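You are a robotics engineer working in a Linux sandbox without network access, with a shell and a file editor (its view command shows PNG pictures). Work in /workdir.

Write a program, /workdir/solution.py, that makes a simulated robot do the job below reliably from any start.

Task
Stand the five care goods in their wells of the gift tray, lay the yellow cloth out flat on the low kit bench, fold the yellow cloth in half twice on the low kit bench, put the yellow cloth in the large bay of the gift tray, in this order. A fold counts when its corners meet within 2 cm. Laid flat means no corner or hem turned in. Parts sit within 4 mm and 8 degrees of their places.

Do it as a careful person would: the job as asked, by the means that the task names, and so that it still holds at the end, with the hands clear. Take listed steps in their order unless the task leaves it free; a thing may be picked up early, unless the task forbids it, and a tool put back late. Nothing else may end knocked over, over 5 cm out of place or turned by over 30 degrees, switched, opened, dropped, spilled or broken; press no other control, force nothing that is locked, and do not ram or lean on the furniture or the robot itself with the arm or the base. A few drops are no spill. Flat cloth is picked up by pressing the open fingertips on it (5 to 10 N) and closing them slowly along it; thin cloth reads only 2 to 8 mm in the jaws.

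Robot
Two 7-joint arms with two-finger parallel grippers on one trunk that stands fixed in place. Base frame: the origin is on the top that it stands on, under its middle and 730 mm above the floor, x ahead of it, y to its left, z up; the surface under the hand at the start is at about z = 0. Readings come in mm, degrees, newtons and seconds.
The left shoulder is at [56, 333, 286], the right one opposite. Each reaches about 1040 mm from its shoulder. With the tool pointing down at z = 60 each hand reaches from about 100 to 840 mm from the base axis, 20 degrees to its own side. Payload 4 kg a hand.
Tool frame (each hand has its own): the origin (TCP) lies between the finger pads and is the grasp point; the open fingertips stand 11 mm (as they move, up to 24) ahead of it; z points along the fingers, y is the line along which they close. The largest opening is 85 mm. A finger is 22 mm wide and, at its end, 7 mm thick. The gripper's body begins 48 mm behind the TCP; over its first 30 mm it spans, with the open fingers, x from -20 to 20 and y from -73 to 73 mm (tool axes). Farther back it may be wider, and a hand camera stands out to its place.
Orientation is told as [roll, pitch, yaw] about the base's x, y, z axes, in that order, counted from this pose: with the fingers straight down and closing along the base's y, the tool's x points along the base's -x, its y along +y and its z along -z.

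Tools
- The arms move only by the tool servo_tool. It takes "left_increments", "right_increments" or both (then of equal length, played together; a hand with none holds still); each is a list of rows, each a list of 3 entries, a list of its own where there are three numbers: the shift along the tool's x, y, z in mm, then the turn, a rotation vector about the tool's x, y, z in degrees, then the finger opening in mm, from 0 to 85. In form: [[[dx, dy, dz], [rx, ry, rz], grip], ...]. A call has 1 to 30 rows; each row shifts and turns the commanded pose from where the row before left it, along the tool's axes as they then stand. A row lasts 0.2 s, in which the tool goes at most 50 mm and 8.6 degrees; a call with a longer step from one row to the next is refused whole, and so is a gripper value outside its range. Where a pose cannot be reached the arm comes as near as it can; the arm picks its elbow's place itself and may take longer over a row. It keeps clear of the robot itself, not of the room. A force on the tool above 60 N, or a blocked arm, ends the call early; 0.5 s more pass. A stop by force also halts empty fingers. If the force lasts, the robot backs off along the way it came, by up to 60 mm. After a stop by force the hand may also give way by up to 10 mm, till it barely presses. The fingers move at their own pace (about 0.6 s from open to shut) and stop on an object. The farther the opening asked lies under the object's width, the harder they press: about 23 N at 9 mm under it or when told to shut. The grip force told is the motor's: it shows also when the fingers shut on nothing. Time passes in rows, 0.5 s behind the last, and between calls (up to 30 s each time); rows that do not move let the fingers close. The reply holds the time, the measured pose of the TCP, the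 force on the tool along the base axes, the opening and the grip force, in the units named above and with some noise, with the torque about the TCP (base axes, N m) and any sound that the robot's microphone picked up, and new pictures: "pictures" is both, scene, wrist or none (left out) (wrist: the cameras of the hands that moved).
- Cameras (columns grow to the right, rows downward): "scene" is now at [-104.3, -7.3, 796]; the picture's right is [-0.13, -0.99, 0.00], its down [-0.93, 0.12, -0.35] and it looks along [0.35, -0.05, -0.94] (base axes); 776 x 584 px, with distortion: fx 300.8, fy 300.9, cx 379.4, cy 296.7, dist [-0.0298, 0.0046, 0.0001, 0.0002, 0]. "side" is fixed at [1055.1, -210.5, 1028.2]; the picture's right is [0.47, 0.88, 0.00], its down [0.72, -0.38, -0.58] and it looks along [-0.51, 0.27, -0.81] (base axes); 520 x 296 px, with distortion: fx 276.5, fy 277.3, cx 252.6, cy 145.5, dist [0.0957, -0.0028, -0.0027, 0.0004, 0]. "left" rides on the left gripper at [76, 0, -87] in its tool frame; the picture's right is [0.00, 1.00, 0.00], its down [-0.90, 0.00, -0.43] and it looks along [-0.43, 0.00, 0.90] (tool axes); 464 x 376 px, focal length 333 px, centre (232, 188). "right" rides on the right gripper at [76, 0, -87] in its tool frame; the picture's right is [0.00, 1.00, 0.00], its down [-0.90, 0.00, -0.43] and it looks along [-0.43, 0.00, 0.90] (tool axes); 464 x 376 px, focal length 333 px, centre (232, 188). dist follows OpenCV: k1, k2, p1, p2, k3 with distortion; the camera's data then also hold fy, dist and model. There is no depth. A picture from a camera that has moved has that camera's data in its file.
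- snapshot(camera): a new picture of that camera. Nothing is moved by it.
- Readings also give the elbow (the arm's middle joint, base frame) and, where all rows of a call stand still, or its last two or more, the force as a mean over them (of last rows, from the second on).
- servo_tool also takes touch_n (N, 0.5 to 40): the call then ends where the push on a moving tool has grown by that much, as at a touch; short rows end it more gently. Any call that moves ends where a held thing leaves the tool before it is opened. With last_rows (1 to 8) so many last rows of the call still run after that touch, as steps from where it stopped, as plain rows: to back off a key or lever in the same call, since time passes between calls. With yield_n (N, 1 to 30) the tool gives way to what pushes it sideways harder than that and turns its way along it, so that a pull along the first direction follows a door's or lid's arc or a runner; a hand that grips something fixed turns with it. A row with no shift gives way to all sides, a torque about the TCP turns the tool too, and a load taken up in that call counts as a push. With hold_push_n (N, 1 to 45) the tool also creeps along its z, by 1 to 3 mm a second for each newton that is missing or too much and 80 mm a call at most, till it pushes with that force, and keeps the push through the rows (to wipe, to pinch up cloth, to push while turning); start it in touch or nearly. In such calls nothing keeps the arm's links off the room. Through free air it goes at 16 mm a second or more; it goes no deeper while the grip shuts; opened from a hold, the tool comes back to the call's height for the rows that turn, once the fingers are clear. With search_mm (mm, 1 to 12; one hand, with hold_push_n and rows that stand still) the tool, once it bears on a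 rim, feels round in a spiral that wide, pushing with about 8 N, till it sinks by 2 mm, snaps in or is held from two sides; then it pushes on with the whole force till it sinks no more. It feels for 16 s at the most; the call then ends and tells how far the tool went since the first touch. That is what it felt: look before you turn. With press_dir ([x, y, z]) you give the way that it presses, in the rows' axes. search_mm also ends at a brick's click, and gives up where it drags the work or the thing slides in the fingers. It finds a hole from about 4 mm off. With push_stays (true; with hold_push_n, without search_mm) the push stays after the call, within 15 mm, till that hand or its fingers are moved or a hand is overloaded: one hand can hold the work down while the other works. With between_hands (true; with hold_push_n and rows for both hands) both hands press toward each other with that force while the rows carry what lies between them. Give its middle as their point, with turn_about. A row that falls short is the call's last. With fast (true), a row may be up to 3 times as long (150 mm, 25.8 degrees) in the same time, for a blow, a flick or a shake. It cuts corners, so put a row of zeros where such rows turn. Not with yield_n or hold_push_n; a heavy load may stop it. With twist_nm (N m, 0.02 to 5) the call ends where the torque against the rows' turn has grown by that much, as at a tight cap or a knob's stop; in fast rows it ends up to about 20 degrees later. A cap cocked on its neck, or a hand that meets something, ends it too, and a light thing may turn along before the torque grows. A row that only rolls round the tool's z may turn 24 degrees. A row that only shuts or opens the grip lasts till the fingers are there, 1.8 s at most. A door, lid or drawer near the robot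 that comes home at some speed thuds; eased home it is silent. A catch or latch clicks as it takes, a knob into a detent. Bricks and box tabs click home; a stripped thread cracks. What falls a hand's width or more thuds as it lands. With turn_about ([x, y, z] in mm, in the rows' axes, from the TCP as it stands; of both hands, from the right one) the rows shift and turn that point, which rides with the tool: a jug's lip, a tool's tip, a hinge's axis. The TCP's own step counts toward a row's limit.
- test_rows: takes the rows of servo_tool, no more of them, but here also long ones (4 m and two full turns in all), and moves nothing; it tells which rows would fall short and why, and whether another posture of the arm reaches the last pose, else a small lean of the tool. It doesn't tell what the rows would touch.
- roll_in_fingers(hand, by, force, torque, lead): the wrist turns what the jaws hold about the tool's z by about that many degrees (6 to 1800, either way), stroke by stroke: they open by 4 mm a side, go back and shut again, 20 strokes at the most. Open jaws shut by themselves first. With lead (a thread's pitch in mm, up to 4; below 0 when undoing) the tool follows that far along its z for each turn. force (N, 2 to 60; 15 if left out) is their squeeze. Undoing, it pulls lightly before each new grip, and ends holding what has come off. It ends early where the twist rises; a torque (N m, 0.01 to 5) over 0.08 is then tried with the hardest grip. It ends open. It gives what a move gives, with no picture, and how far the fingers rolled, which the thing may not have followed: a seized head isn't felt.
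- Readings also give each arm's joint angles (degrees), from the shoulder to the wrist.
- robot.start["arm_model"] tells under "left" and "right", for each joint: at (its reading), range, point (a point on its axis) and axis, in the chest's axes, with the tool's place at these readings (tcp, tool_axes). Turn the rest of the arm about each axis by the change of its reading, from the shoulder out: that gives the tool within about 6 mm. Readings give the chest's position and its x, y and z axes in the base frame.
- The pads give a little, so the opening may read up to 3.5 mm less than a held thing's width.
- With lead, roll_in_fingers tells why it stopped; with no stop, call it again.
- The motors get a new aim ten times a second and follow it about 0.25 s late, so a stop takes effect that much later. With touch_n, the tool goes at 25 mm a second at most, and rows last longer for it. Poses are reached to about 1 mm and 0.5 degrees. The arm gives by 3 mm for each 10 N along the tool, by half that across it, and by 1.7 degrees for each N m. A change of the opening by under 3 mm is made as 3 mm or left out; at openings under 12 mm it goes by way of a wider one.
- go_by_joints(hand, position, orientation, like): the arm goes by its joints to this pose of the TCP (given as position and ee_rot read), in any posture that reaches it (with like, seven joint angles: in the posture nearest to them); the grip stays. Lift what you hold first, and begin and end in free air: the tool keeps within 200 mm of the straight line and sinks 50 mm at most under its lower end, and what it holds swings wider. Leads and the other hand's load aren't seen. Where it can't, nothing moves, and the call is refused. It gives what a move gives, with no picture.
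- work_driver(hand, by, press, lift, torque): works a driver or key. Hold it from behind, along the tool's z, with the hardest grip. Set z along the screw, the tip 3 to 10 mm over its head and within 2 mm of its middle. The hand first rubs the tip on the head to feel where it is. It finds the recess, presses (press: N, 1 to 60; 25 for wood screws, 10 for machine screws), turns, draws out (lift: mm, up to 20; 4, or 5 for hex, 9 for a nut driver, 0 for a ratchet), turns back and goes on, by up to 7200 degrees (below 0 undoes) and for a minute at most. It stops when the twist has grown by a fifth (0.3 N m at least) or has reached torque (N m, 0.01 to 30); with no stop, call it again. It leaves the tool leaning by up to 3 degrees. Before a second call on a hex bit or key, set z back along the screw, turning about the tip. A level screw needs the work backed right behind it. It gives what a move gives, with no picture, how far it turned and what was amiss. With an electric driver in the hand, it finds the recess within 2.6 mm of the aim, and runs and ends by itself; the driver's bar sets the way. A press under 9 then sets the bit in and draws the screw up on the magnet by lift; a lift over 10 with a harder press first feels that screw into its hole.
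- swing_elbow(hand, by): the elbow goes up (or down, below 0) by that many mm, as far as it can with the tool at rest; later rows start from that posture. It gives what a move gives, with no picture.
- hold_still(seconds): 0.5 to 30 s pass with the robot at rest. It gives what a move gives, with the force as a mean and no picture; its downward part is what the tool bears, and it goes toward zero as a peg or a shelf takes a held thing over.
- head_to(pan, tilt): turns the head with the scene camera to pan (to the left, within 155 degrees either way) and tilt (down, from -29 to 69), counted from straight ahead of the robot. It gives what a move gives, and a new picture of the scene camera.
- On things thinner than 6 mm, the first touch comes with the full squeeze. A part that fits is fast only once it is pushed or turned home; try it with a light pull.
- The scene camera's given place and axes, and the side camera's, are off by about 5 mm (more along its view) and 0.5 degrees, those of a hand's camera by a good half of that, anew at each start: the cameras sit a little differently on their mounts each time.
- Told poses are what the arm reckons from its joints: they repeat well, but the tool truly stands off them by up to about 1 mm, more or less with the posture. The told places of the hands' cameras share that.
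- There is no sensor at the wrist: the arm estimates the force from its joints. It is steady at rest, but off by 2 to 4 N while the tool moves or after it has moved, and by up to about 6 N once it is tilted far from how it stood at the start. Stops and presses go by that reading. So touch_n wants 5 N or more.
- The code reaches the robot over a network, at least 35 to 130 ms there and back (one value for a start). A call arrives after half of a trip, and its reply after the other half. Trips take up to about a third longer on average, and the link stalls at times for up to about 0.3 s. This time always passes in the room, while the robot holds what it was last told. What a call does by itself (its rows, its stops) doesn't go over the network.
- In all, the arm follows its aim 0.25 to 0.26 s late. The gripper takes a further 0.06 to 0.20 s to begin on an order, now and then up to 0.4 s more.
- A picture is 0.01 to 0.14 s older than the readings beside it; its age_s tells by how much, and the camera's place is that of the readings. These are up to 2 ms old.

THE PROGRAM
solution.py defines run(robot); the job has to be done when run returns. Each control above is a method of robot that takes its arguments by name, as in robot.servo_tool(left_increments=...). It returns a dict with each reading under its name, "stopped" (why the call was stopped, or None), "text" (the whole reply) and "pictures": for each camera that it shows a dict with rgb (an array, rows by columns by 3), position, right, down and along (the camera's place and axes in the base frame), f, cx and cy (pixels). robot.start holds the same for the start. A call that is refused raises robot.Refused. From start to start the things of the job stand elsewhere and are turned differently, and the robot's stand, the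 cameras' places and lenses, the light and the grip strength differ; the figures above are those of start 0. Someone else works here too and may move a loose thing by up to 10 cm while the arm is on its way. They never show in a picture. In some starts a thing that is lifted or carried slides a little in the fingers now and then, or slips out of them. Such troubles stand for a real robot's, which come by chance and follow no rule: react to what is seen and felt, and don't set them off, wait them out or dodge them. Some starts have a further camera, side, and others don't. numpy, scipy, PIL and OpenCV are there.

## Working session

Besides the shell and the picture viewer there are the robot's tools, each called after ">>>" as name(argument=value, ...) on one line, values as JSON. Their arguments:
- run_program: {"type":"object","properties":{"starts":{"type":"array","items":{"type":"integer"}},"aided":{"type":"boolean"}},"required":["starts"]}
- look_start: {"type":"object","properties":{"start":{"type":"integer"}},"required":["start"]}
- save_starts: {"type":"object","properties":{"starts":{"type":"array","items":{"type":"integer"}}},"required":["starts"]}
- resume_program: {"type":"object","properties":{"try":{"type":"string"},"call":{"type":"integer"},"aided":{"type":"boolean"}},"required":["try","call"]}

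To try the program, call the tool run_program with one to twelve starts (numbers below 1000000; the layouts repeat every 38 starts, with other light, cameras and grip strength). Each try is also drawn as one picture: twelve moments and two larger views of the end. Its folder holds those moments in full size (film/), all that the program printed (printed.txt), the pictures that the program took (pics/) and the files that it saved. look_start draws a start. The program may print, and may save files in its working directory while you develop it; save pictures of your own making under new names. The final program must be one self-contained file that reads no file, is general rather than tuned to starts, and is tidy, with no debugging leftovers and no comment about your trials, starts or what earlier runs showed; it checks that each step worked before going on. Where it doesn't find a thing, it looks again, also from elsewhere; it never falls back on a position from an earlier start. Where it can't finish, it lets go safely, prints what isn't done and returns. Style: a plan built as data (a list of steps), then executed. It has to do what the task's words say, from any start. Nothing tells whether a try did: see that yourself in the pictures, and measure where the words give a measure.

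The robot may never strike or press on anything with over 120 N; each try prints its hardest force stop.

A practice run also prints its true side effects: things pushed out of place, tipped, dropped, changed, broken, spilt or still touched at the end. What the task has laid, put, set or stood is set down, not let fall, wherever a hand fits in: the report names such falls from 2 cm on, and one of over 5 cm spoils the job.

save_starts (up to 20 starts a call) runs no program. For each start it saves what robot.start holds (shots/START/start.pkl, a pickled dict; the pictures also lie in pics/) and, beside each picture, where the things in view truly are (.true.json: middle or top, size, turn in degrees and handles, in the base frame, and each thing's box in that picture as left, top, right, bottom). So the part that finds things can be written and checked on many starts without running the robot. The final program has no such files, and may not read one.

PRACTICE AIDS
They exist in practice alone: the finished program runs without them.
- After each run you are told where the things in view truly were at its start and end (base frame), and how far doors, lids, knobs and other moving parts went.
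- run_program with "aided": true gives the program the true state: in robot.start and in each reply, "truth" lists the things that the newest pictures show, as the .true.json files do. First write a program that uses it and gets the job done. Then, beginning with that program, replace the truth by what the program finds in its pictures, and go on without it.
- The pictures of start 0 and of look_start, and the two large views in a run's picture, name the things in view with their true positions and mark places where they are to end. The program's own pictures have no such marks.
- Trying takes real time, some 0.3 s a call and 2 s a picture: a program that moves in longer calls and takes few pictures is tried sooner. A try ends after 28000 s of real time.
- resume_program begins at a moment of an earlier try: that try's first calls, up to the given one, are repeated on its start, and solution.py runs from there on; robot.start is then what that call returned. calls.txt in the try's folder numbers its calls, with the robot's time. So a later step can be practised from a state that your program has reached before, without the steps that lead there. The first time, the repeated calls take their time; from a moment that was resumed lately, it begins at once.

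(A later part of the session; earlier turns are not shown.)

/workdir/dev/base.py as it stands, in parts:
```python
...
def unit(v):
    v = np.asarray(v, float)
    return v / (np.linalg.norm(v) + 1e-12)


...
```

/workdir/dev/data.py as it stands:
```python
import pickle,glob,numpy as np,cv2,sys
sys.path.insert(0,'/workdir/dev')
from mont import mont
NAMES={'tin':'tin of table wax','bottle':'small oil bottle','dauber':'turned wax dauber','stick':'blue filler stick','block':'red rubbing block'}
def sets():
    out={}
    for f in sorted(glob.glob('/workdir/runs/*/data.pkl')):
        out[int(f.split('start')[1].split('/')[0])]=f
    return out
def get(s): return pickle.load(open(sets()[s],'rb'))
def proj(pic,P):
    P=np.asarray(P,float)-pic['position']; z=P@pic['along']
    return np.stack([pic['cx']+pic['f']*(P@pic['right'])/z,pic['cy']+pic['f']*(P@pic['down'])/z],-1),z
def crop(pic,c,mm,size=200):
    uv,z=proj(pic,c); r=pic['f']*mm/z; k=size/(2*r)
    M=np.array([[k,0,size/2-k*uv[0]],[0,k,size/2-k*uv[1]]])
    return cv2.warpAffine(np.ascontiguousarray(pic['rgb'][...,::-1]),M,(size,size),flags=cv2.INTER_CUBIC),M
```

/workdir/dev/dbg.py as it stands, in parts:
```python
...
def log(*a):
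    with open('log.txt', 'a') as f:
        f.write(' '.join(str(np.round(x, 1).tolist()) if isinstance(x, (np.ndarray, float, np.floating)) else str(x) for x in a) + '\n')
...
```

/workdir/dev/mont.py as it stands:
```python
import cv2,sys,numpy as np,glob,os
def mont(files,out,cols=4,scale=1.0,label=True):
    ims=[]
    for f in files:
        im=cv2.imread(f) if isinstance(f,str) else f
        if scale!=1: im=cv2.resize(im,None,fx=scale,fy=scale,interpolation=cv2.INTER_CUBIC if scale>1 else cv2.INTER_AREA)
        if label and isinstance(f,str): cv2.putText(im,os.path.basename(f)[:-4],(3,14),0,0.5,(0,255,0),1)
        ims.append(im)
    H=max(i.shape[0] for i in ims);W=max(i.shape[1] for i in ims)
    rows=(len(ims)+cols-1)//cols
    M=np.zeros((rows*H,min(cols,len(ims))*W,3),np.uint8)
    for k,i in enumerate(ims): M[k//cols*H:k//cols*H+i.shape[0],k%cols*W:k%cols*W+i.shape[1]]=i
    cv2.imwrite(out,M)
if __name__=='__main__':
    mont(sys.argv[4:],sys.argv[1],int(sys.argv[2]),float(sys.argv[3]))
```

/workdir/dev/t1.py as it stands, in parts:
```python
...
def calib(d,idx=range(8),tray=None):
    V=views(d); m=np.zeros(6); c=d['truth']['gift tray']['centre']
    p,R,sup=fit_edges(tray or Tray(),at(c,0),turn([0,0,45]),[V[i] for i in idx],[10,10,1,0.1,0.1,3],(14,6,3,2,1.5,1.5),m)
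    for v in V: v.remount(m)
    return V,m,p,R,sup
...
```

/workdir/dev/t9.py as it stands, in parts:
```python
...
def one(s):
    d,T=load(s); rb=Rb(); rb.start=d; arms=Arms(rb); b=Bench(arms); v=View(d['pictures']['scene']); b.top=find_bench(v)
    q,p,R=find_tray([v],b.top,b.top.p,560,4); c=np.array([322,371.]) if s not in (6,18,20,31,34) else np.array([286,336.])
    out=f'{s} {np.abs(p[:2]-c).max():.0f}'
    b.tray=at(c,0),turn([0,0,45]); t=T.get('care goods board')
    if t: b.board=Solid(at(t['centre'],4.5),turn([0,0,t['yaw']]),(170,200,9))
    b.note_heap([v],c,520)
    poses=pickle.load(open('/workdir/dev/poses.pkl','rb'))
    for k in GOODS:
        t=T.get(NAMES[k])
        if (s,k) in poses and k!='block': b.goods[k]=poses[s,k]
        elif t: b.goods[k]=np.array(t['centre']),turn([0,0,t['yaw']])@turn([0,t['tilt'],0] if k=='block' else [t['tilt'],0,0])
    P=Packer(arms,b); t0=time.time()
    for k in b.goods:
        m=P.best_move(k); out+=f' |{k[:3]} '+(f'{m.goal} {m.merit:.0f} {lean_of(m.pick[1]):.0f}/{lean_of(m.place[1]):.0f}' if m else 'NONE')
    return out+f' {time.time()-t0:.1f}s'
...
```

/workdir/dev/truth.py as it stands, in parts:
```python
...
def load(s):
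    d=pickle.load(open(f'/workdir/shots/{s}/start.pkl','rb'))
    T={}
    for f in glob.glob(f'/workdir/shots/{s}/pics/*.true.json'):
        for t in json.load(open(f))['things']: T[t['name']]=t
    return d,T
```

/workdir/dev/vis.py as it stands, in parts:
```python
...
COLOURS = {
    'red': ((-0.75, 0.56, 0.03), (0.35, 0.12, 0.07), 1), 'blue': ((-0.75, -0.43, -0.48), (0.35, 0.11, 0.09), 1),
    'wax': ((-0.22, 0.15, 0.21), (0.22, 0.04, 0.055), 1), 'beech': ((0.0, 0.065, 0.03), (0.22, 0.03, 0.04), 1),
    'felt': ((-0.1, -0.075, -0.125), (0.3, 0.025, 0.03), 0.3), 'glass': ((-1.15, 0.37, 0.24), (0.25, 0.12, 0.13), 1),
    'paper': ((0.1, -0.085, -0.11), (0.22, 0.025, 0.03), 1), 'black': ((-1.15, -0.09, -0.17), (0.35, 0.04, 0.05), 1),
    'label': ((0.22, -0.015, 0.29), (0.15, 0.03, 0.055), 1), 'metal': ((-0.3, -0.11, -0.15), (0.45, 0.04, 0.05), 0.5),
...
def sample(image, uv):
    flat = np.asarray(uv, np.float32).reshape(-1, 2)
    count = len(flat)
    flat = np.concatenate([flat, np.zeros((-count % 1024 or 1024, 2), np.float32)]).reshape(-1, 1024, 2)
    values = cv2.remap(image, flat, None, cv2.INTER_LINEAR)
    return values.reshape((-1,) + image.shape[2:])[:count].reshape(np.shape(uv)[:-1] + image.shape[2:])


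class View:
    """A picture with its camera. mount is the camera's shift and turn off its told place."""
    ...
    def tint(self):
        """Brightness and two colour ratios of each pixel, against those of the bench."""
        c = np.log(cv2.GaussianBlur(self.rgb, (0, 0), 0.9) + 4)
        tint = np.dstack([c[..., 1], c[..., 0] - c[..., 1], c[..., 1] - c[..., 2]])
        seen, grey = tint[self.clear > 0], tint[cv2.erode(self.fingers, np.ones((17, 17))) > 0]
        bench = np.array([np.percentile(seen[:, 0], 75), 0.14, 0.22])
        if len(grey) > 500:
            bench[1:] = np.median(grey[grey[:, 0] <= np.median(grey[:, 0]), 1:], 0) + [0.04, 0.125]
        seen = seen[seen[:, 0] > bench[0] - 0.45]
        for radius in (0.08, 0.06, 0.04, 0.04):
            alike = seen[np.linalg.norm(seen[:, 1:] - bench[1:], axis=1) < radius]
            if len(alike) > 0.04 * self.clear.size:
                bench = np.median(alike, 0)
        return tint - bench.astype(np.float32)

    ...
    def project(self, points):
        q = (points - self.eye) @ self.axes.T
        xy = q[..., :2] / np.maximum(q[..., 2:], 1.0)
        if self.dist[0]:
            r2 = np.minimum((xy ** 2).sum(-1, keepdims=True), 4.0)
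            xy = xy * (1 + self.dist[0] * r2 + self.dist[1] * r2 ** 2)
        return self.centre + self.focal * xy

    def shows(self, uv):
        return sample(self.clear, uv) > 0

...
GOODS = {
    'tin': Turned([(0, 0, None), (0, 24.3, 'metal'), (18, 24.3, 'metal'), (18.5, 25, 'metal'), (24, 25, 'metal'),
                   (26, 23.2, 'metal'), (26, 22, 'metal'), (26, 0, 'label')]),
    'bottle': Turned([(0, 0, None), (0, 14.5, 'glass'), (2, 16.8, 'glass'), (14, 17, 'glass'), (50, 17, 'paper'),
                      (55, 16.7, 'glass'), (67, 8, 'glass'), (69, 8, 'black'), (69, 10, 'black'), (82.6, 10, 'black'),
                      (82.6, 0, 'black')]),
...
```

>>> run_program(starts=[7,8,17,25], aided=true)

```text
start 7: the program crashed; ended at 349 s after 127 calls; force stops 0; side effects: none; picture: runs/015_start7/film.png
truly, at the start (base frame, mm): tin of table wax middle [357.0, 659.0, 20.0], turned 68.0 degrees; small oil bottle middle [588.0, 504.0, 17.0], turned -141.0 degrees; turned wax dauber middle [374.0, 563.0, 36.0], turned -74.0 degrees; blue filler stick middle [428.0, 607.0, 33.0], turned -12.0 degrees; red rubbing block middle [403.0, 728.0, 13.0], turned -44.0 degrees; yellow cloth middle [640.0, 371.0, 17.0], its own corners [[696.0, 443.0, 1.0], [586.0, 406.0, 1.0], [573.0, 276.0, 1.0], [741.0, 364.0, 2.0]], 30% lying open; low kit bench top [304.0, 92.0, 0.0], turned -135.0 degrees; large bay of the gift tray top [297.0, 396.0, 6.0], turned -135.0 degrees; care goods board middle [436.0, 585.0, 10.0], turned -141.0 degrees; gift tray middle [322.0, 371.0, 13.0], turned -135.0 degrees
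truly, at the end (base frame, mm): tin of table wax middle [442.0, 347.0, 19.0], turned 135.0 degrees; small oil bottle middle [407.0, 313.0, 48.0], turned -61.0 degrees; turned wax dauber middle [379.0, 284.0, 33.0], turned -46.0 degrees; blue filler stick middle [359.0, 265.0, 30.0], turned -124.0 degrees; red rubbing block middle [419.0, 188.0, 15.0], turned -3.0 degrees; yellow cloth middle [640.0, 371.0, 17.0], its own corners [[696.0, 443.0, 1.0], [586.0, 406.0, 1.0], [573.0, 276.0, 1.0], [741.0, 364.0, 2.0]], 30% lying open; low kit bench top [304.0, 92.0, 0.0], turned -135.0 degrees; large bay of the gift tray top [298.0, 396.0, 6.0], turned -135.0 degrees; gift tray middle [323.0, 371.0, 13.0], turned -135.0 degrees; care goods board middle [436.0, 584.0, 10.0], turned -141.0 degrees
Traceback (most recent call last):
  File "solution.py", line 1046, in run
    ok=bench.survey() and Packer(arms,bench).fill_wells()
                          ~~~~~~~~~~~~~~~~~~~~~~~~~~~~~^^
  File "solution.py", line 1038, in fill_wells
    if not move or not self.shift(move):
                       ~~~~~~~~~~^^^^^^
  File "solution.py", line 1017, in shift
    return self.withdraw(85)
           ~~~~~~~~~~~~~^^^^
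  File "solution.py", line 956, in withdraw
    self.arms.go({'left': [backed(pose, 12), (*backed(pose, 24), opening + 6), backed(pose, 70)]}, step=12)
    ~~~~~~~~~~~~^^^^^^^^^^^^^^^^^^^^^^^^^^^^^^^^^^^^^^^^^^^^^^^^^^^^^^^^^^^^^^^^^^^^^^^^^^^^^^^^^^^^^^^^^^^
  File "solution.py", line 138, in go
    return self.play(self.rows(paths, step, angle), **options)
           ~~~~~~~~~^^^^^^^^^^^^^^^^^^^^^^^^^^^^^^^^^^^^^^^^^^
  File "solution.py", line 130, in play
    self.now = self.robot.servo_tool(**part, **options)
               ~~~~~~~~~~~~~~~~~~~~~^^^^^^^^^^^^^^^^^^^
Refused: 91.0 is not a number from 0 to 85

start 8: the program crashed; ended at 381 s after 120 calls; force stops 1, the hardest at 64 N; side effects: none; picture: runs/015_start8/film.png
truly, at the start (base frame, mm): tin of table wax middle [482.0, 532.0, 22.0], turned -146.0 degrees; small oil bottle middle [382.0, 530.0, 51.0], turned 75.0 degrees; turned wax dauber middle [368.0, 645.0, 36.0], turned -80.0 degrees; blue filler stick middle [575.0, 571.0, 8.0], turned 46.0 degrees; red rubbing block middle [468.0, 694.0, 21.0], turned -79.0 degrees; yellow cloth middle [688.0, 380.0, 17.0], its own corners [[747.0, 449.0, 1.0], [637.0, 427.0, 1.0], [683.0, 343.0, 40.0], [764.0, 339.0, 1.0]], 29% lying open; low kit bench top [304.0, 92.0, 0.0], turned -135.0 degrees; large bay of the gift tray top [297.0, 396.0, 6.0], turned -135.0 degrees; care goods board middle [429.0, 594.0, 10.0], turned -132.0 degrees; gift tray middle [322.0, 371.0, 13.0], turned -135.0 degrees
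truly, at the end (base frame, mm): tin of table wax middle [457.0, 354.0, 19.0], turned 85.0 degrees; small oil bottle middle [401.0, 293.0, 33.0], turned 123.0 degrees; turned wax dauber middle [403.0, 170.0, 14.0], turned 163.0 degrees; blue filler stick middle [512.0, 471.0, 8.0], turned 39.0 degrees; red rubbing block middle [359.0, 248.0, 21.0], turned -133.0 degrees; yellow cloth middle [688.0, 380.0, 17.0], its own corners [[747.0, 449.0, 1.0], [637.0, 427.0, 1.0], [683.0, 343.0, 40.0], [764.0, 339.0, 1.0]], 29% lying open; low kit bench top [304.0, 92.0, 0.0], turned -135.0 degrees; large bay of the gift tray top [313.0, 398.0, 6.0], turned -133.0 degrees; care goods board middle [429.0, 595.0, 10.0], turned -132.0 degrees; gift tray middle [339.0, 374.0, 13.0], turned -133.0 degrees
Traceback (most recent call last):
  File "solution.py", line 1046, in run
    ok=bench.survey() and Packer(arms,bench).fill_wells()
                          ~~~~~~~~~~~~~~~~~~~~~~~~~~~~~^^
  File "solution.py", line 1038, in fill_wells
    if not move or not self.shift(move):
                       ~~~~~~~~~~^^^^^^
  File "solution.py", line 1017, in shift
    return self.withdraw(85)
           ~~~~~~~~~~~~~^^^^
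  File "solution.py", line 956, in withdraw
    self.arms.go({'left': [backed(pose, 12), (*backed(pose, 24), opening + 6), backed(pose, 70)]}, step=12)
    ~~~~~~~~~~~~^^^^^^^^^^^^^^^^^^^^^^^^^^^^^^^^^^^^^^^^^^^^^^^^^^^^^^^^^^^^^^^^^^^^^^^^^^^^^^^^^^^^^^^^^^^
  File "solution.py", line 138, in go
    return self.play(self.rows(paths, step, angle), **options)
           ~~~~~~~~~^^^^^^^^^^^^^^^^^^^^^^^^^^^^^^^^^^^^^^^^^^
  File "solution.py", line 130, in play
    self.now = self.robot.servo_tool(**part, **options)
               ~~~~~~~~~~~~~~~~~~~~~^^^^^^^^^^^^^^^^^^^
Refused: 91.0 is not a number from 0 to 85

start 17: the program crashed; ended at 145 s after 54 calls; force stops 0; side effects: none; picture: runs/015_start17/film.png
truly, at the start (base frame, mm): tin of table wax middle [409.0, 514.0, 22.0], turned 29.0 degrees; small oil bottle middle [583.0, 581.0, 42.0], turned 27.0 degrees; turned wax dauber middle [505.0, 413.0, 14.0], turned 48.0 degrees; blue filler stick middle [464.0, 598.0, 33.0], turned -136.0 degrees; red rubbing block middle [542.0, 646.0, 13.0], turned 23.0 degrees; yellow cloth middle [634.0, 384.0, 16.0], its own corners [[715.0, 446.0, 1.0], [596.0, 433.0, 1.0], [519.0, 257.0, 1.0], [715.0, 322.0, 2.0]], 37% lying open; low kit bench top [304.0, 92.0, 0.0], turned -135.0 degrees; large bay of the gift tray top [297.0, 396.0, 6.0], turned -135.0 degrees; gift tray middle [322.0, 371.0, 13.0], turned -135.0 degrees; care goods board middle [437.0, 578.0, 10.0], turned -136.0 degrees
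truly, at the end (base frame, mm): tin of table wax middle [438.0, 516.0, 22.0], turned 21.0 degrees; small oil bottle middle [406.0, 312.0, 48.0], turned -49.0 degrees; turned wax dauber middle [505.0, 413.0, 14.0], turned 48.0 degrees; blue filler stick middle [358.0, 265.0, 30.0], turned 160.0 degrees; red rubbing block middle [542.0, 646.0, 13.0], turned 23.0 degrees; yellow cloth middle [634.0, 384.0, 16.0], its own corners [[715.0, 446.0, 1.0], [596.0, 433.0, 1.0], [519.0, 257.0, 1.0], [715.0, 322.0, 2.0]], 37% lying open; low kit bench top [304.0, 92.0, 0.0], turned -135.0 degrees; large bay of the gift tray top [297.0, 396.0, 6.0], turned -135.0 degrees; gift tray middle [322.0, 371.0, 13.0], turned -135.0 degrees; care goods board middle [437.0, 578.0, 10.0], turned -136.0 degrees
Traceback (most recent call last):
  File "solution.py", line 1046, in run
    ok=bench.survey() and Packer(arms,bench).fill_wells()
                          ~~~~~~~~~~~~~~~~~~~~~~~~~~~~~^^
  File "solution.py", line 1038, in fill_wells
    if not move or not self.shift(move):
                       ~~~~~~~~~~^^^^^^
  File "solution.py", line 1017, in shift
    return self.withdraw(85)
           ~~~~~~~~~~~~~^^^^
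  File "solution.py", line 956, in withdraw
    self.arms.go({'left': [backed(pose, 12), (*backed(pose, 24), opening + 6), backed(pose, 70)]}, step=12)
    ~~~~~~~~~~~~^^^^^^^^^^^^^^^^^^^^^^^^^^^^^^^^^^^^^^^^^^^^^^^^^^^^^^^^^^^^^^^^^^^^^^^^^^^^^^^^^^^^^^^^^^^
  File "solution.py", line 138, in go
    return self.play(self.rows(paths, step, angle), **options)
           ~~~~~~~~~^^^^^^^^^^^^^^^^^^^^^^^^^^^^^^^^^^^^^^^^^^
  File "solution.py", line 130, in play
    self.now = self.robot.servo_tool(**part, **options)
               ~~~~~~~~~~~~~~~~~~~~~^^^^^^^^^^^^^^^^^^^
Refused: 91.0 is not a number from 0 to 85

start 25: the program ran to its end; ended at 686 s after 222 calls; force stops 0; side effects: none; picture: runs/015_start25/film.png
truly, at the start (base frame, mm): tin of table wax middle [475.0, 505.0, 22.0], turned -94.0 degrees; small oil bottle middle [468.0, 621.0, 51.0], turned 78.0 degrees; turned wax dauber middle [343.0, 611.0, 36.0], turned -62.0 degrees; blue filler stick middle [390.0, 477.0, 20.0], turned -80.0 degrees; red rubbing block middle [391.0, 687.0, 20.0], turned 81.0 degrees; yellow cloth middle [647.0, 441.0, 18.0], its own corners [[737.0, 504.0, 4.0], [605.0, 481.0, 1.0], [588.0, 437.0, 26.0], [730.0, 386.0, 5.0]], 23% lying open; low kit bench top [304.0, 92.0, 0.0], turned -135.0 degrees; large bay of the gift tray top [297.0, 396.0, 6.0], turned -135.0 degrees; care goods board middle [445.0, 576.0, 10.0], turned -139.0 degrees; gift tray middle [322.0, 371.0, 13.0], turned -135.0 degrees
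truly, at the end (base frame, mm): tin of table wax middle [443.0, 347.0, 19.0], turned 139.0 degrees; small oil bottle middle [409.0, 312.0, 48.0], turned -112.0 degrees; turned wax dauber middle [382.0, 284.0, 33.0], turned -84.0 degrees; blue filler stick middle [361.0, 264.0, 30.0], turned 11.0 degrees; red rubbing block middle [340.0, 245.0, 21.0], turned -136.0 degrees; yellow cloth middle [647.0, 441.0, 18.0], its own corners [[737.0, 504.0, 4.0], [605.0, 481.0, 1.0], [588.0, 437.0, 26.0], [730.0, 386.0, 5.0]], 23% lying open; low kit bench top [304.0, 92.0, 0.0], turned -135.0 degrees; large bay of the gift tray top [301.0, 396.0, 6.0], turned -135.0 degrees; gift tray middle [325.0, 371.0, 13.0], turned -135.0 degrees; care goods board middle [445.0, 576.0, 10.0], turned -139.0 degrees
False
```

```bash
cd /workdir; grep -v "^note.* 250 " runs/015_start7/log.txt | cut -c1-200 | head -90
```

```text
tray [321.7, 371.3, -0.1] 45.0 0.9 [1.6, 1.0, 0.9, -0.2, 0.1, -0.4]
note tin 15 0.5 [356.7, 659.0, 20.8] 19 err [-0.3, -0.0, 0.8] 20
note dauber 15 0.3 [373.5, 562.8, 36.3] 0 err [-0.5, -0.2, 0.3] 0
note stick 15 0.6 [427.5, 607.6, 32.7] 0 err [-0.5, 0.6, -0.3] 0
MOVE dauber well 29.3 [373.5, 562.8, 61.3] lean 0 0 52.0
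hover 0.6 [0.1, 0.2, 0.2]
closed t66/115 |l [373, 563, 62] [0, 0, 78] F[1, -1, -1] w25.6 g29 
carry 20 -27.5
follow [-0.5, -0.1, 0.0] 0.8
held 0.7 [0.2, 0.1, -0.5] [0.1, -0.7, 0.0] true [0.3, 0.2, 1.0] 1
down t75/132 |l [378, 286, 60] [0, 0, 105] F[0, 1, 1] w25.6 g29 stopped in row 8 (left hand): the force on the tool changed 
  over [0.0, -0.4, -0.4]
follow [0.3, -0.1, -0.0] 0.8
well dauber 0.5 [-0.5, -0.3, -1.1] 0.5 [377.8, 284.7, 33.3] 0 err [-0.2, -0.3, 0.3] 0
note tin 15 0.6 [357.0, 659.1, 20.7] 19 err [0.0, 0.1, 0.7] 20
note stick 15 0.6 [427.4, 607.6, 32.9] 0 err [-0.6, 0.6, -0.1] 0
MOVE stick well 28.4 [427.4, 607.6, 52.1] lean 0 0 38.2
hover 0.6 [-0.1, 0.3, 0.1]
closed t106/181 |l [427, 607, 52] [0, 0, 153] F[1, 0, 0] w15.6 g37 
carry 68 108.0
follow [0.1, 0.1, 0.0] 0.8
held 0.9 [1.0, 0.1, 1.1] [-0.0, 0.1, -0.0] true [0.6, -0.2, 2.7] 0
down t117/201 |l [358, 265, 51] [0, 0, 45] F[1, 0, 0] w15.6 g37 stopped in row 8 (left hand): the force on the tool changed 
  over [0.1, 0.3, -0.4]
follow [-0.1, -0.1, -0.0] 0.8
well dauber 0.5 [-0.4, -0.3, -1.0] 0.7 [377.8, 284.6, 33.3] 1 err [-0.2, -0.4, 0.3] 0
well stick 0.4 [0.1, 0.4, -1.0] 1.3 [357.9, 264.9, 30.4] 1 err [-0.1, -0.1, 0.4] 0
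note tin 15 0.4 [357.4, 658.7, 20.5] 19 err [0.4, -0.3, 0.5] 20
note block 15 0.7 [403.2, 728.1, 13.6] 91 err [0.2, 0.1, 0.6] 90
MOVE tin well 25.8 [355.1, 661.3, 42.1] lean 4 15 72.0
hover 0.5 [-0.5, 0.3, 0.3]
closed t147/248 |l [355, 662, 42] [0, 4, 133] F[0, 0, 1] w50.0 g37 
carry 20 -62.2
follow [-0.0, 0.3, -0.0] 0.5
held 0.5 [-0.0, -0.1, 0.2] [-0.4, 0.9, 0.1] true [0.3, 0.2, 0.5] 1
down t156/267 |l [444, 348, 41] [0, -16, -165] F[1, 1, 0] w49.6 g36 stopped in row 8 (left hand): the force on the tool changed 
  over [0.2, -0.1, -1.1]
follow [0.5, -0.7, -0.0] 0.7
well tin 0.5 [0.9, 0.3, 1.0] 3.7 [441.6, 346.8, 21.8] 4 err [-0.4, 0.8, 2.8] 0
well dauber 0.5 [-0.4, -0.3, -1.3] 0.8 [378.1, 284.2, 33.1] 1 err [0.1, 0.2, 0.1] 0
well stick 0.4 [0.0, 0.3, -1.6] 0.9 [358.0, 264.3, 29.9] 1 err [-1.0, -0.7, -0.1] 0
note bottle 15 0.4 [587.6, 504.2, 17.7] 92 err [-0.4, 0.2, 0.7] 90
MOVE bottle stand 15.3 [592.3, 498.4, 32.3] lean 37 55 56.0
hover 0.5 [0.3, -0.2, 0.1]
closed t194/322 |l [593, 498, 32] [0, 36, -51] F[0, 1, 1] w33.2 g37 
carry 20 232.3
held 0.6 [0.5, -0.0, -0.1] [0.0, 0.3, -0.0] true [-0.5, 0.3, 1.0] 1
down t208/354 |l [452, 150, 49] [0, -55, 60] F[1, 0, 2] w33.2 g36 stopped in row 8 (left hand): the force on the tool changed 
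  over [-0.4, 0.3, 0.2]
note bottle 15 0.4 [459.9, 164.4, 41.3] 0 err [-0.1, 0.4, -0.7] 0
MOVE bottle well 29.5 [459.9, 164.4, 56.1] lean 0 0 56.0
hover 0.4 [0.3, -0.3, 0.1]
closed t235/401 |l [460, 164, 56] [0, 0, 45] F[0, 0, 1] w34.0 g36 
carry 80 0.5
follow [0.5, 0.2, 0.0] 0.6
held 0.6 [1.5, 0.3, 6.0] [0.7, -0.4, 0.0] true [0.2, -0.3, 9.7] 0
down t243/419 |l [408, 313, 72] [1, 0, 45] F[0, -1, 1] w33.5 g37 stopped in row 7 (left hand): the force on the tool changed 
  over [0.1, 0.2, 2.4]
follow [-0.1, -0.2, -0.0] 0.7
well tin 0.3 [1.1, 0.6, 0.5] 0.4 [442.2, 347.3, 21.4] 0 err [0.2, 0.3, 2.4] 0
well bottle 0.3 [0.4, 0.7, -1.7] 0.7 [407.0, 312.9, 47.5] 1 err [-0.0, -0.1, -0.5] 0
well dauber 0.3 [-0.3, -0.0, -1.4] 1.6 [378.7, 284.5, 33.0] 2 err [-0.3, 0.5, 0.0] 0
well stick 0.4 [0.0, 0.7, -1.3] 1.0 [358.6, 264.7, 30.1] 1 err [-0.4, -0.3, 0.1] 0
note block 15 0.7 [403.0, 727.8, 14.1] 91 err [-0.0, -0.2, 1.1] 90
MOVE block stand 14.6 [390.8, 737.8, 29.1] lean 36 55 72.0
hover 0.8 [-0.5, 0.9, -0.2]
closed t274/471 |l [390, 737, 29] [-1, 36, 139] F[2, 1, 0] w38.0 g0 
note block 15 0.7 [436.8, 731.1, 13.1] 91 err [-0.2, 0.1, 0.1] 90
MOVE block stand 13.9 [426.8, 743.5, 27.9] lean 36 55 72.0
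hover 0.8 [-0.6, 0.8, -0.1]
closed t301/510 |l [426, 744, 28] [-1, 36, 128] F[3, -1, -1] w50.4 g37 
carry 116 -272.8
held 0.9 [-0.5, -0.0, 0.9] [-0.1, -0.0, 0.1] true [0.2, -0.0, -0.6] 1
down t317/543 |l [452, 148, 31] [0, -55, 60] F[1, -1, 2] w50.4 g37 stopped in row 8 (left hand): the force on the tool changed 
  over [0.1, -0.2, -0.0]
note block 15 0.7 [459.6, 161.1, 14.5] 0 err [-0.4, 0.1, -0.5] 0
MOVE block well 26.0 [459.6, 161.1, 31.5] lean 0 0 72.0
hover 0.8 [-0.4, -0.7, -0.1]
closed t343/578 |l [459, 162, 32] [0, 0, -119] F[1, 0, 1] w50.4 g37 
carry 20 196.3
lost t347/588 |l [408, 197, 72] [0, 0, 158] F[1, 0, -1] w38.4 g0 stopped in row 15 (left hand): the held thing left the tool;
```

```bash
cd /workdir && echo 8; grep -v "^follow\|^carry\|^  over\|^hover" runs/015_start8/log.txt | cut -c1-150 | head -75; echo 25;  grep -v "^follow\|^carry\|^  over\|^hover" runs/015_start25/log.txt | cut -c1-130 | sed -n '25,62p'; echo 17; tail -6 runs/015_start17/log.txt | cut -c1-150
```

```text
8
tray [321.8, 370.8, -0.3] 45.1 0.9 [-0.5, -1.4, -4.4, 0.1, -0.1, -0.1]
note tin 250 0.6 [482.4, 531.6, 22.8] 0 err [0.4, -0.4, 0.8] 0
note bottle 250 0.4 [382.8, 529.7, 50.8] 0 err [0.8, -0.3, -0.2] 0
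note dauber 250 0.4 [369.0, 644.7, 35.8] 0 err [1.0, -0.3, -0.2] 0
note stick 250 0.6 [576.1, 570.8, 7.3] 91 err [1.1, -0.2, -0.7] 90
note block 250 0.7 [469.1, 693.9, 20.1] 13 err [1.1, -0.1, -0.9] 13
note tin 15 0.4 [482.4, 531.6, 22.0] 0 err [0.4, -0.4, -0.0] 0
note bottle 15 0.4 [382.4, 530.1, 50.2] 0 err [0.4, 0.1, -0.8] 0
MOVE bottle well 29.4 [382.4, 530.1, 65.0] lean 0 0 56.0
closed t60/106 |l [382, 530, 65] [0, 0, -55] F[1, 1, 0] w33.5 g23 
held 0.4 [-1.8, -0.1, 1.2] [0.0, -1.9, 0.0] true [-5.6, 0.9, 21.4] 1
down t74/136 |l [405, 309, 85] [0, 1, 45] F[-2, 0, 1] w33.1 g24 stopped in row 5 (left hand): the force on the tool changed 
  search [6.2, -7.6, 9.7] clock: 91.0
left_position: [411.9, 303.8, 75.0]
left_ee_rot: [0.0, 1.1, 46.7]
left_wrist_force: [-1.7, 0.6, 6.7]
left_mean force: [-2.2, -0.29, 8.53]
left_wrist_torque: [0.1, -0.01, -0.07]
left_gripper_width: 33.1
left_grip_force: 23.7
left_joint angles: [1.2, 28.4, -2.9, 121.6, 1.1, 30.8, 128.6]
le
well bottle 0.1 [0.5, 1.0, -0.8] 1.1 [424.4, 319.9, 48.2] 1 err [26.4, 25.9, 15.2] 97
note bottle 60 0.4 [398.4, 293.5, 34.1] 99 err [0.4, -0.5, 1.1] 97
note dauber 15 0.2 [369.0, 645.1, 28.2] 0 err [1.0, 0.1, -7.8] 0
note dauber 150 0.2 [369.0, 645.1, 28.2] 0 err [1.0, 0.1, -7.8] 0
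note dauber 250 0.4 [369.0, 644.9, 35.2] 0 err [1.0, -0.1, -0.8] 0
note tin 15 0.2 [482.3, 531.5, 22.4] 0 err [0.3, -0.5, 0.4] 0
note tin 150 0.2 [482.3, 531.5, 22.4] 0 err [0.3, -0.5, 0.4] 0
note tin 250 0.5 [482.2, 531.8, 22.2] 0 err [0.2, -0.2, 0.2] 0
note block 15 0.7 [469.2, 693.6, 20.5] 14 err [1.2, -0.4, -0.5] 13
MOVE block well 25.4 [471.7, 696.7, 37.0] lean 14 0 72.0
closed t171/300 |l [473, 696, 38] [10, 9, 101] F[1, 1, 1] w50.4 g24 
held 0.9 [0.8, 0.0, 1.2] [0.1, -0.0, -0.0] true [-0.6, -0.0, 3.0] 0
down t180/319 |l [358, 250, 54] [0, 0, 47] F[0, 1, 1] w50.4 g23 stopped in row 2 (left hand): the force on the tool changed 
  search [-0.9, -1.6, 0.5] clock: 185.5
left_position: [357.2, 248.0, 42.2]
left_ee_rot: [0.2, 0.5, 46.5]
left_wrist_force: [-2.0, 1.7, 2.1]
left_mean force: [-0.93, 1.38, 7.27]
left_wrist_torque: [-0.29, -0.19, 0.04]
left_gripper_width: 50.4
left_grip_force: 23.1
left_joint angles: [-2.0, 32.5, -22.5, 130.8, 31.8, 22.2, 86.3
well block 0.7 [0.4, 0.4, -1.4] 0.3 [358.5, 248.2, 21.3] 0 err [0.5, -0.8, 0.3] 0
note tin 15 0.2 [482.2, 531.5, 22.4] 0 err [0.2, -0.5, 0.4] 0
MOVE tin well 26.5 [482.2, 531.5, 41.4] lean 0 0 72.0
closed t218/387 |l [482, 532, 41] [0, 0, 174] F[0, 1, 1] w49.7 g23 
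held 0.6 [-1.4, 0.1, 0.4] [0.0, 0.4, -0.0] true [-0.9, 0.9, -0.4] 0
down t227/408 |l [457, 353, 41] [0, 0, 46] F[-2, 1, 1] w49.7 g23 stopped in row 7 (left hand): the force on the tool changed 
well tin 0.5 [-0.7, 1.1, -0.4] 1.4 [457.3, 353.3, 20.3] 1 err [0.3, -0.7, 1.3] 0
well block 0.7 [0.6, 0.3, -1.3] 0.1 [359.0, 247.4, 21.3] 0 err [-0.0, -0.6, 0.3] 0
note dauber 15 0.3 [369.1, 645.1, 36.1] 0 err [1.1, 0.1, 0.1] 0
MOVE dauber well 25.9 [369.1, 645.1, 70.1] lean 0 0 52.0
well tin 0.4 [-0.8, 1.1, 0.1] 1.3 [457.2, 353.3, 20.8] 1 err [0.2, -0.7, 1.8] 0
well block 0.6 [0.7, 0.5, -1.0] 0.6 [359.1, 247.6, 21.6] 1 err [0.1, -0.4, 0.6] 0
note dauber 15 0.3 [369.1, 644.9, 36.0] 0 err [1.1, -0.1, -0.0] 0
MOVE dauber well 25.9 [369.1, 644.9, 70.0] lean 0 0 52.0
well tin 0.4 [-0.8, 1.1, 0.0] 1.2 [457.4, 353.6, 20.7] 1 err [0.4, -0.4, 1.7] 0
well block 0.7 [0.5, 0.4, -1.1] 0.5 [359.1, 247.8, 21.5] 1 err [0.1, -0.2, 0.5] 0
note dauber 15 0.3 [369.0, 644.8, 36.0] 0 err [1.0, -0.2, 0.0] 0
MOVE dauber well 26.0 [369.0, 644.8, 70.0] lean 0 0 52.0
closed t304/529 |l [370, 645, 69] [0, 0, 138] F[0, 0, 1] w25.6 g14 
held 0.7 [-3.7, 0.1, -2.3] [-0.2, -3.7, 0.0] true [-0.3, 0.4, -6.0] 8
down t312/547 |l [399, 286, 88] [0, 4, 46] F[-1, 1, 6] w25.2 g14 stopped in row 2 (left hand): the force on the tool changed 
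  search [2.9, -4.7, 22.6] clock: 328.6
left_position: [399.7, 282.7, 88.0]
left_ee_rot: [0.0, 3.3, 46.4]
left_wrist_force: [-1.1, 1.3, 7.7]
left_mean force: [-1.15, 0.26, 8.92]
left_wrist_torque: [0.09, 0.03, 0.06]
left_gripper_width: 24.8
left_grip_force: 12.8
left_joint angles: [-28.3, 35.7, -47.5, 120.4, 35.7, 41.3, 91.3]
well tin 0.4 [-0.7, 1.1, -0.2] 1.3 [457.5, 353.7, 20.4] 1 err [0.5, -0.3, 1.4] 0
25
held 0.5 [0.3, -0.1, -1.3] [-0.1, 0.0, 0.0] true [0.0, -0.5, 0.6] 0
down t161/278 |l [440, 348, 41] [0, 0, 45] F[-2, 0, 0] w49.6 g24 stopped in row 7 (left hand): the force on the tool changed 
  search [-2.1, -0.5, 1.3] clock: 178.4
left_position: [438.5, 346.9, 39.1]
left_ee_rot: [-0.4, 0.2, 43.6]
left_wrist_force: [-0.3, -5.7, 8.5]
left_mean force: [-1.15, 0.16, 7.16]
left_wrist_torque: [0.1, 0.08, 0.04]
left_gripper_width: 49.6
left_grip_force: 23.4
left_joint angles: [128.9, -76.5, 92.3, 120.8, 79.4, 80.8, 67.8
well tin 0.3 [0.1, 1.2, 0.8] 0.8 [441.0, 346.5, 21.7] 1 err [-0.0, 0.5, 2.7] 0
well bottle 0.4 [-0.3, 0.4, -1.4] 0.9 [405.6, 311.6, 47.8] 1 err [-0.4, 0.6, -0.2] 0
well dauber 0.4 [0.5, 0.2, -1.4] 0.3 [378.6, 284.2, 33.0] 0 err [0.6, 0.2, -0.0] 0
note block 15 0.7 [390.9, 686.7, 20.5] 14 err [-0.1, -0.3, 0.5] 12
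MOVE block well 25.4 [388.4, 689.8, 37.0] lean 14 0 72.0
closed t212/372 |l [389, 690, 37] [10, -9, -100] F[-1, 1, 0] w50.3 g24 
held 0.9 [1.1, 0.1, -1.6] [0.1, 1.9, -0.1] true [0.2, 0.2, 0.0] 2
down t226/405 |l [338, 245, 41] [0, -2, 44] F[-1, 0, 1] w50.3 g24 stopped in row 6 (left hand): the force on the tool changed 
  search [1.6, 0.7, 1.9] clock: 242.8
left_position: [339.5, 245.7, 39.9]
left_ee_rot: [-1.4, -1.7, 44.0]
left_wrist_force: [-1.4, 2.5, 4.9]
left_mean force: [-1.33, 0.42, 7.23]
left_wrist_torque: [0.03, -0.13, -0.13]
left_gripper_width: 50.3
left_grip_force: 23.7
left_joint angles: [147.0, -60.0, 102.9, 138.4, 80.0, 60.4, 
well tin 0.3 [-0.1, 1.3, 1.1] 0.9 [443.5, 347.0, 22.0] 1 err [0.5, 0.0, 3.0] 0
well bottle 0.4 [-0.4, 0.4, -1.2] 0.8 [408.5, 311.8, 48.0] 1 err [-0.5, -0.2, 0.0] 0
well dauber 0.4 [0.4, 0.1, -0.9] 0.3 [381.6, 284.1, 33.5] 0 err [-0.4, 0.1, 0.5] 0
well block 0.7 [-0.4, 0.8, -1.1] 0.5 [340.2, 244.8, 21.8] 1 err [0.2, -0.2, 0.8] 0
note stick 15 0.6 [391.3, 476.5, 21.5] 48 err [0.3, 0.5, 0.5] 47
MOVE stick stand 9.2 [387.7, 473.2, 42.9] lean 3 45 38.2
closed t273/500 |l [388, 473, 44] [0, -3, 43] F[-1, -1, 0] w15.5 g24 
held 0.9 [0.0, -0.0, -0.6] [0.0, 1.3, 0.0] true [0.9, -0.4, 0.2] 2
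down t286/524 |l [636, 226, 42] [0, 44, -120] F[-3, 1, 2] w15.5 g24 stopped in row 10 (left hand): the force on the tool changed
note stick 15 0.6 [642.9, 237.3, 24.0] 0 err [-0.1, 0.3, 0.0] 0
17
note tin 15 0.4 [408.8, 513.1, 23.1] 0 err [-0.2, -0.9, 1.1] 0
MOVE tin well 26.1 [408.8, 513.1, 42.1] lean 0 0 72.0
hover 0.4 [-0.1, -0.2, -0.3]
closed t141/240 |l [409, 514, 42] [0, 0, 58] F[0, -1, 0] w49.3 g24 
carry 92 12.4
lost t144/246 |l [421, 449, 134] [0, 0, 54] F[-2, 2, -1] w38.1 g0 stopped in row 6 (left hand): the held thing left the tool; 
```

```bash
cd /workdir/dev && grep hover ../runs/015_start8/log.txt; tail -12 ../runs/015_start25/log.txt | cut -c1-120; ls ../runs/015_start8/pics | head -5; cat ../runs/015_start8/pics/005_left.json; cat > rv.py <<'E'
import sys,json,glob,pickle; sys.path.insert(0,'/workdir/dev')
from mont import mont
exec(''.join(open('/workdir/dev/'+f).read() for f in ('base.py','vis.py','find.py')))
np.set_printoptions(precision=2,suppress=True,linewidth=170)
PAL=dict(red=(0,0,255),blue=(255,0,0),wax=(0,140,255),beech=(255,0,255),felt=(255,255,0),glass=(0,60,120),paper=(255,255,255),black=(0,0,0),label=(0,255,255),metal=(180,255,180),cloth=(0,170,170),rim=(80,110,200),bench=(130,130,130),bay=(150,150,150),board=(140,110,90),insert=(70,50,70),floor=(50,50,50),other=(0,200,0))
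def paint(v): return (np.einsum('khw,kc->hwc',v.colours,np.array([PAL[k] for k in COLOURS],float))*(v.clear[...,None]*.7+.3)).astype('u1')
def bgr(v): return np.ascontiguousarray(v.rgb[...,::-1]).astype('u1')
def pics(run,cam='left'): return sorted(glob.glob(f'/workdir/runs/{run}/pics/*_{cam}.png'))
def loadview(f,mount=None,width=85):
    j=json.load(open(f[:-4]+'.json')); j=j.get('camera',j) if isinstance(j.get('camera'),dict) else j
    pic=dict(j); pic['rgb']=cv2.imread(f)[...,::-1]
    A=np.array([j['right'],j['down'],j['along']]); C=np.array([[0,1,0],[-0.903,0,-0.43],[-0.43,0,0.903]])
    R=Rotation.from_matrix(A.T@C).as_matrix(); p=np.array(j['position'])-R@[76,0,-87]
    v=View(pic,mount,(p,R,width)); v.tool=(p,R); return v
E
python3 -c "
from rv import *
F=pics('015_start8'); print(len(F))
ims=[]
for i in (13,14,17,18,19,20):
    v=loadview(F[i]); a=bgr(v); cv2.putText(a,F[i][-12:-9],(3,14),0,0.5,(0,255,0),1); ims+=[a,paint(v)]
mont(ims,'a.png',4,0.85)
"
```

```text
hover 0.4 [0.0, 0.1, 0.1]
hover 0.7 [0.2, 0.4, 0.0]
hover 0.3 [-0.3, 0.1, -0.1]
hover 0.1 [0.2, -0.2, 0.0]
hover 0.1 [0.2, 0.0, 0.0]
hover 0.4 [0.4, 0.1, 0.1]
hover 0.6 [-0.0, 0.0, 0.0]
note dauber 15 0.1 [366.9, 287.1, 31.2] 42 err [-15.1, 3.1, -1.8] 0
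note dauber 150 0.1 [366.9, 287.1, 31.2] 42 err [-15.1, 3.1, -1.8] 0
note dauber 250 0.4 [382.0, 284.2, 41.4] 0 err [0.0, 0.2, 8.4] 0
note dauber 15 0.1 [364.4, 286.5, 31.9] 37 err [-17.6, 2.5, -1.1] 0
note dauber 150 0.1 [364.4, 286.5, 31.9] 37 err [-17.6, 2.5, -1.1] 0
note dauber 250 0.4 [382.0, 284.3, 40.9] 0 err [-0.0, 0.3, 7.9] 0
note dauber 15 0.2 [382.0, 284.4, 33.0] 0 err [-0.0, 0.4, -0.0] 0
note dauber 150 0.2 [382.0, 284.4, 33.0] 0 err [-0.0, 0.4, -0.0] 0
note dauber 250 0.4 [382.1, 284.2, 41.6] 0 err [0.1, 0.2, 8.6] 0
note dauber 15 0.1 [366.2, 286.7, 30.1] 41 err [-15.8, 2.7, -2.9] 0
note dauber 150 0.1 [381.5, 283.7, 40.1] 0 err [-0.5, -0.3, 7.1] 0
DONE False 686.3
000_left.json
000_left.png
000_right.json
000_right.png
000_scene.json
{"position": [320.7, 237.2, 277.5], "right": [-0.7704, 0.6375, -0.0013], "down": [0.5987, 0.7242, 0.3422], "along": [0.2192, 0.2629, -0.9396], "f": 333.3, "cx": 232.0, "cy": 188.0, "age_s": 0.038}74
```

View /workdir/dev/a.png

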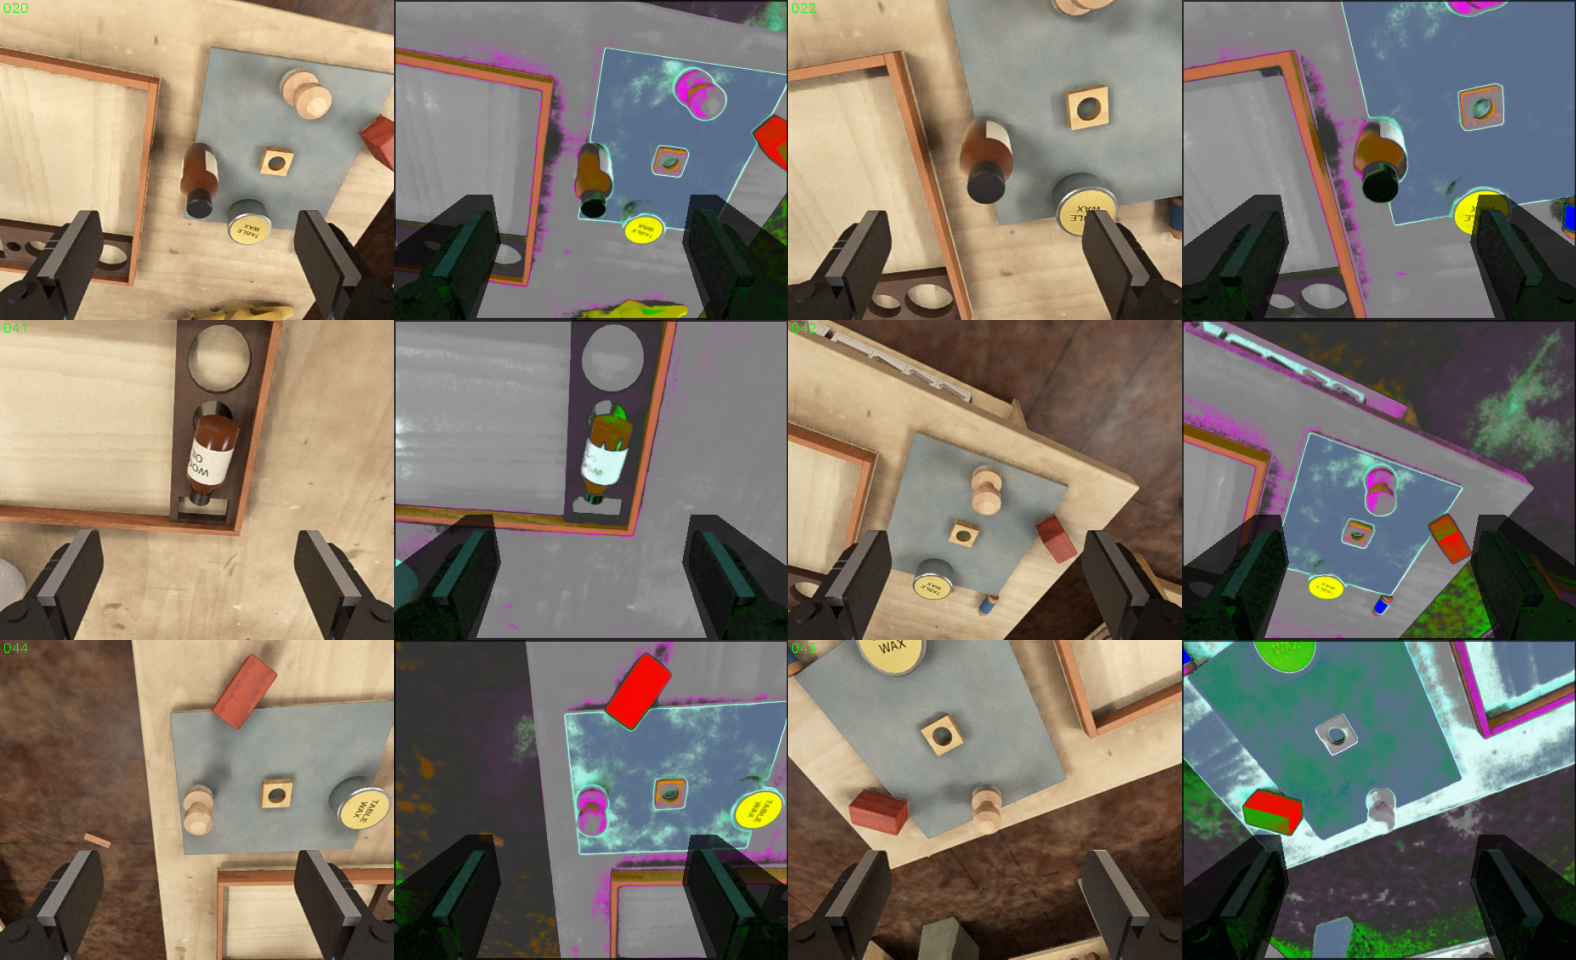

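```bash
cd /workdir/dev && python3 - <<'E'
s=open('vis.py').read()
i=s.index("        seen = seen[seen[:, 0] > bench[0] - 0.45]"); j=s.index("        return tint - bench")
s=s[:i]+'''        seen = seen[seen[:, 0] > np.percentile(seen[:, 0], 95) - 0.6]
        ticks = np.linspace(-0.6, 0.6, 121)
        counts = np.histogram2d(*(seen[:, 1:] - bench[1:]).T, bins=121, range=[[-0.605, 0.605]] * 2)[0] / len(seen)
        grid = np.stack(np.meshgrid(ticks, ticks, indexing='ij'), -1)
        usual = sum(np.exp(-0.5 * (((grid - COLOURS[c][0][1:]) / COLOURS[c][1][1:]) ** 2).sum(-1)) * share
                    for c, share in (('bench', 1), ('bay', 0.3), ('board', 0.6), ('cloth', 0.15), ('rim', 0.1)))
        fit = cv2.filter2D(counts, -1, np.log(1 + 30 * usual), borderType=cv2.BORDER_CONSTANT) - (grid ** 2).sum(-1) / 0.2 ** 2
        bench[1:] += grid[np.unravel_index(fit.argmax(), fit.shape)]
        alike = seen[np.linalg.norm(seen[:, 1:] - bench[1:], axis=1) < 0.04]
        if len(alike) > 0.04 * self.clear.size:
            bench = np.median(alike, 0)
'''+s[j:]
open('vis.py','w').write(s)
E
cat > t10.py <<'E'
from t1 import *
poses=pickle.load(open('poses.pkl','rb')); B=[];N=[]
for s in sets():
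    d=get(s); V,m,tp,tR,_=calib(d); sh=GOODS['dauber']; p,R=poses[s,'dauber']; pts,nr,col=sh.skin
    for v in V[:4]+V[8:]:
        f=((nr@R.T)@unit(v.eye-p)>0.35)&(col==list(COLOURS).index('beech')); uv=v.project(p+pts[f]@R.T); uv=uv[v.shows(uv)]
        if len(uv): B.append(np.column_stack([sample(v.tint,uv),sample(v.rgb,uv)]))
    for v in V[4:8]:
        uv=v.project(tp+(np.random.rand(300,3)*[300,100,0]+[-150,-260,0])@tR.T); uv=uv[v.shows(uv)]
        if len(uv): N.append(np.column_stack([sample(v.tint,uv),sample(v.rgb,uv)]))
for X in (B,N):
    X=np.vstack(X)
    for lo in range(100,260,20):
        q=X[(X[:,3]>=lo)&(X[:,3]<lo+20)]
        if len(q)>15: print(lo,len(q),np.median(q[:,0]).round(2),np.percentile(q[:,1],[15,50,85]),np.percentile(q[:,2],[15,50,85]))
    print()
E
python3 t10.py; python3 -c "
from rv import *
F=pics('015_start8'); ims=[]
for i in list(range(17,41)): ims.append(paint(loadview(F[i])))
mont(ims,'a.png',6,0.55)
"
```

```text
100 124 -0.53 [0.06 0.1  0.13] [0.02 0.08 0.12]
120 182 -0.41 [0.06 0.1  0.13] [0.03 0.08 0.12]
140 247 -0.28 [0.07 0.1  0.12] [0.03 0.07 0.1 ]
160 382 -0.13 [0.06 0.08 0.1 ] [0.02 0.05 0.08]
180 634 -0.03 [0.05 0.06 0.08] [0.02 0.04 0.05]
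200 674 0.03 [0.03 0.05 0.07] [0.01 0.03 0.05]
220 412 0.08 [0.01 0.04 0.06] [-0.    0.02  0.04]
240 239 0.14 [-0.03  0.01  0.05] [-0.01  0.01  0.04]

100 24 -0.47 [0.02 0.03 0.07] [0.03 0.06 0.16]
120 174 -0.13 [0.01 0.01 0.03] [0.   0.01 0.04]
140 803 -0.08 [-0.    0.01  0.02] [-0.    0.01  0.02]
160 1861 -0.02 [-0.01  0.    0.02] [-0.01  0.    0.02]
180 2631 0.02 [-0.01 -0.    0.01] [-0.01 -0.    0.01]
200 2583 0.04 [-0.02 -0.    0.01] [-0.01 -0.    0.01]
220 1157 0.07 [-0.02 -0.01  0.  ] [-0.02 -0.01  0.  ]
240 206 0.12 [-0.03 -0.02 -0.02] [-0.02 -0.02 -0.01]
```

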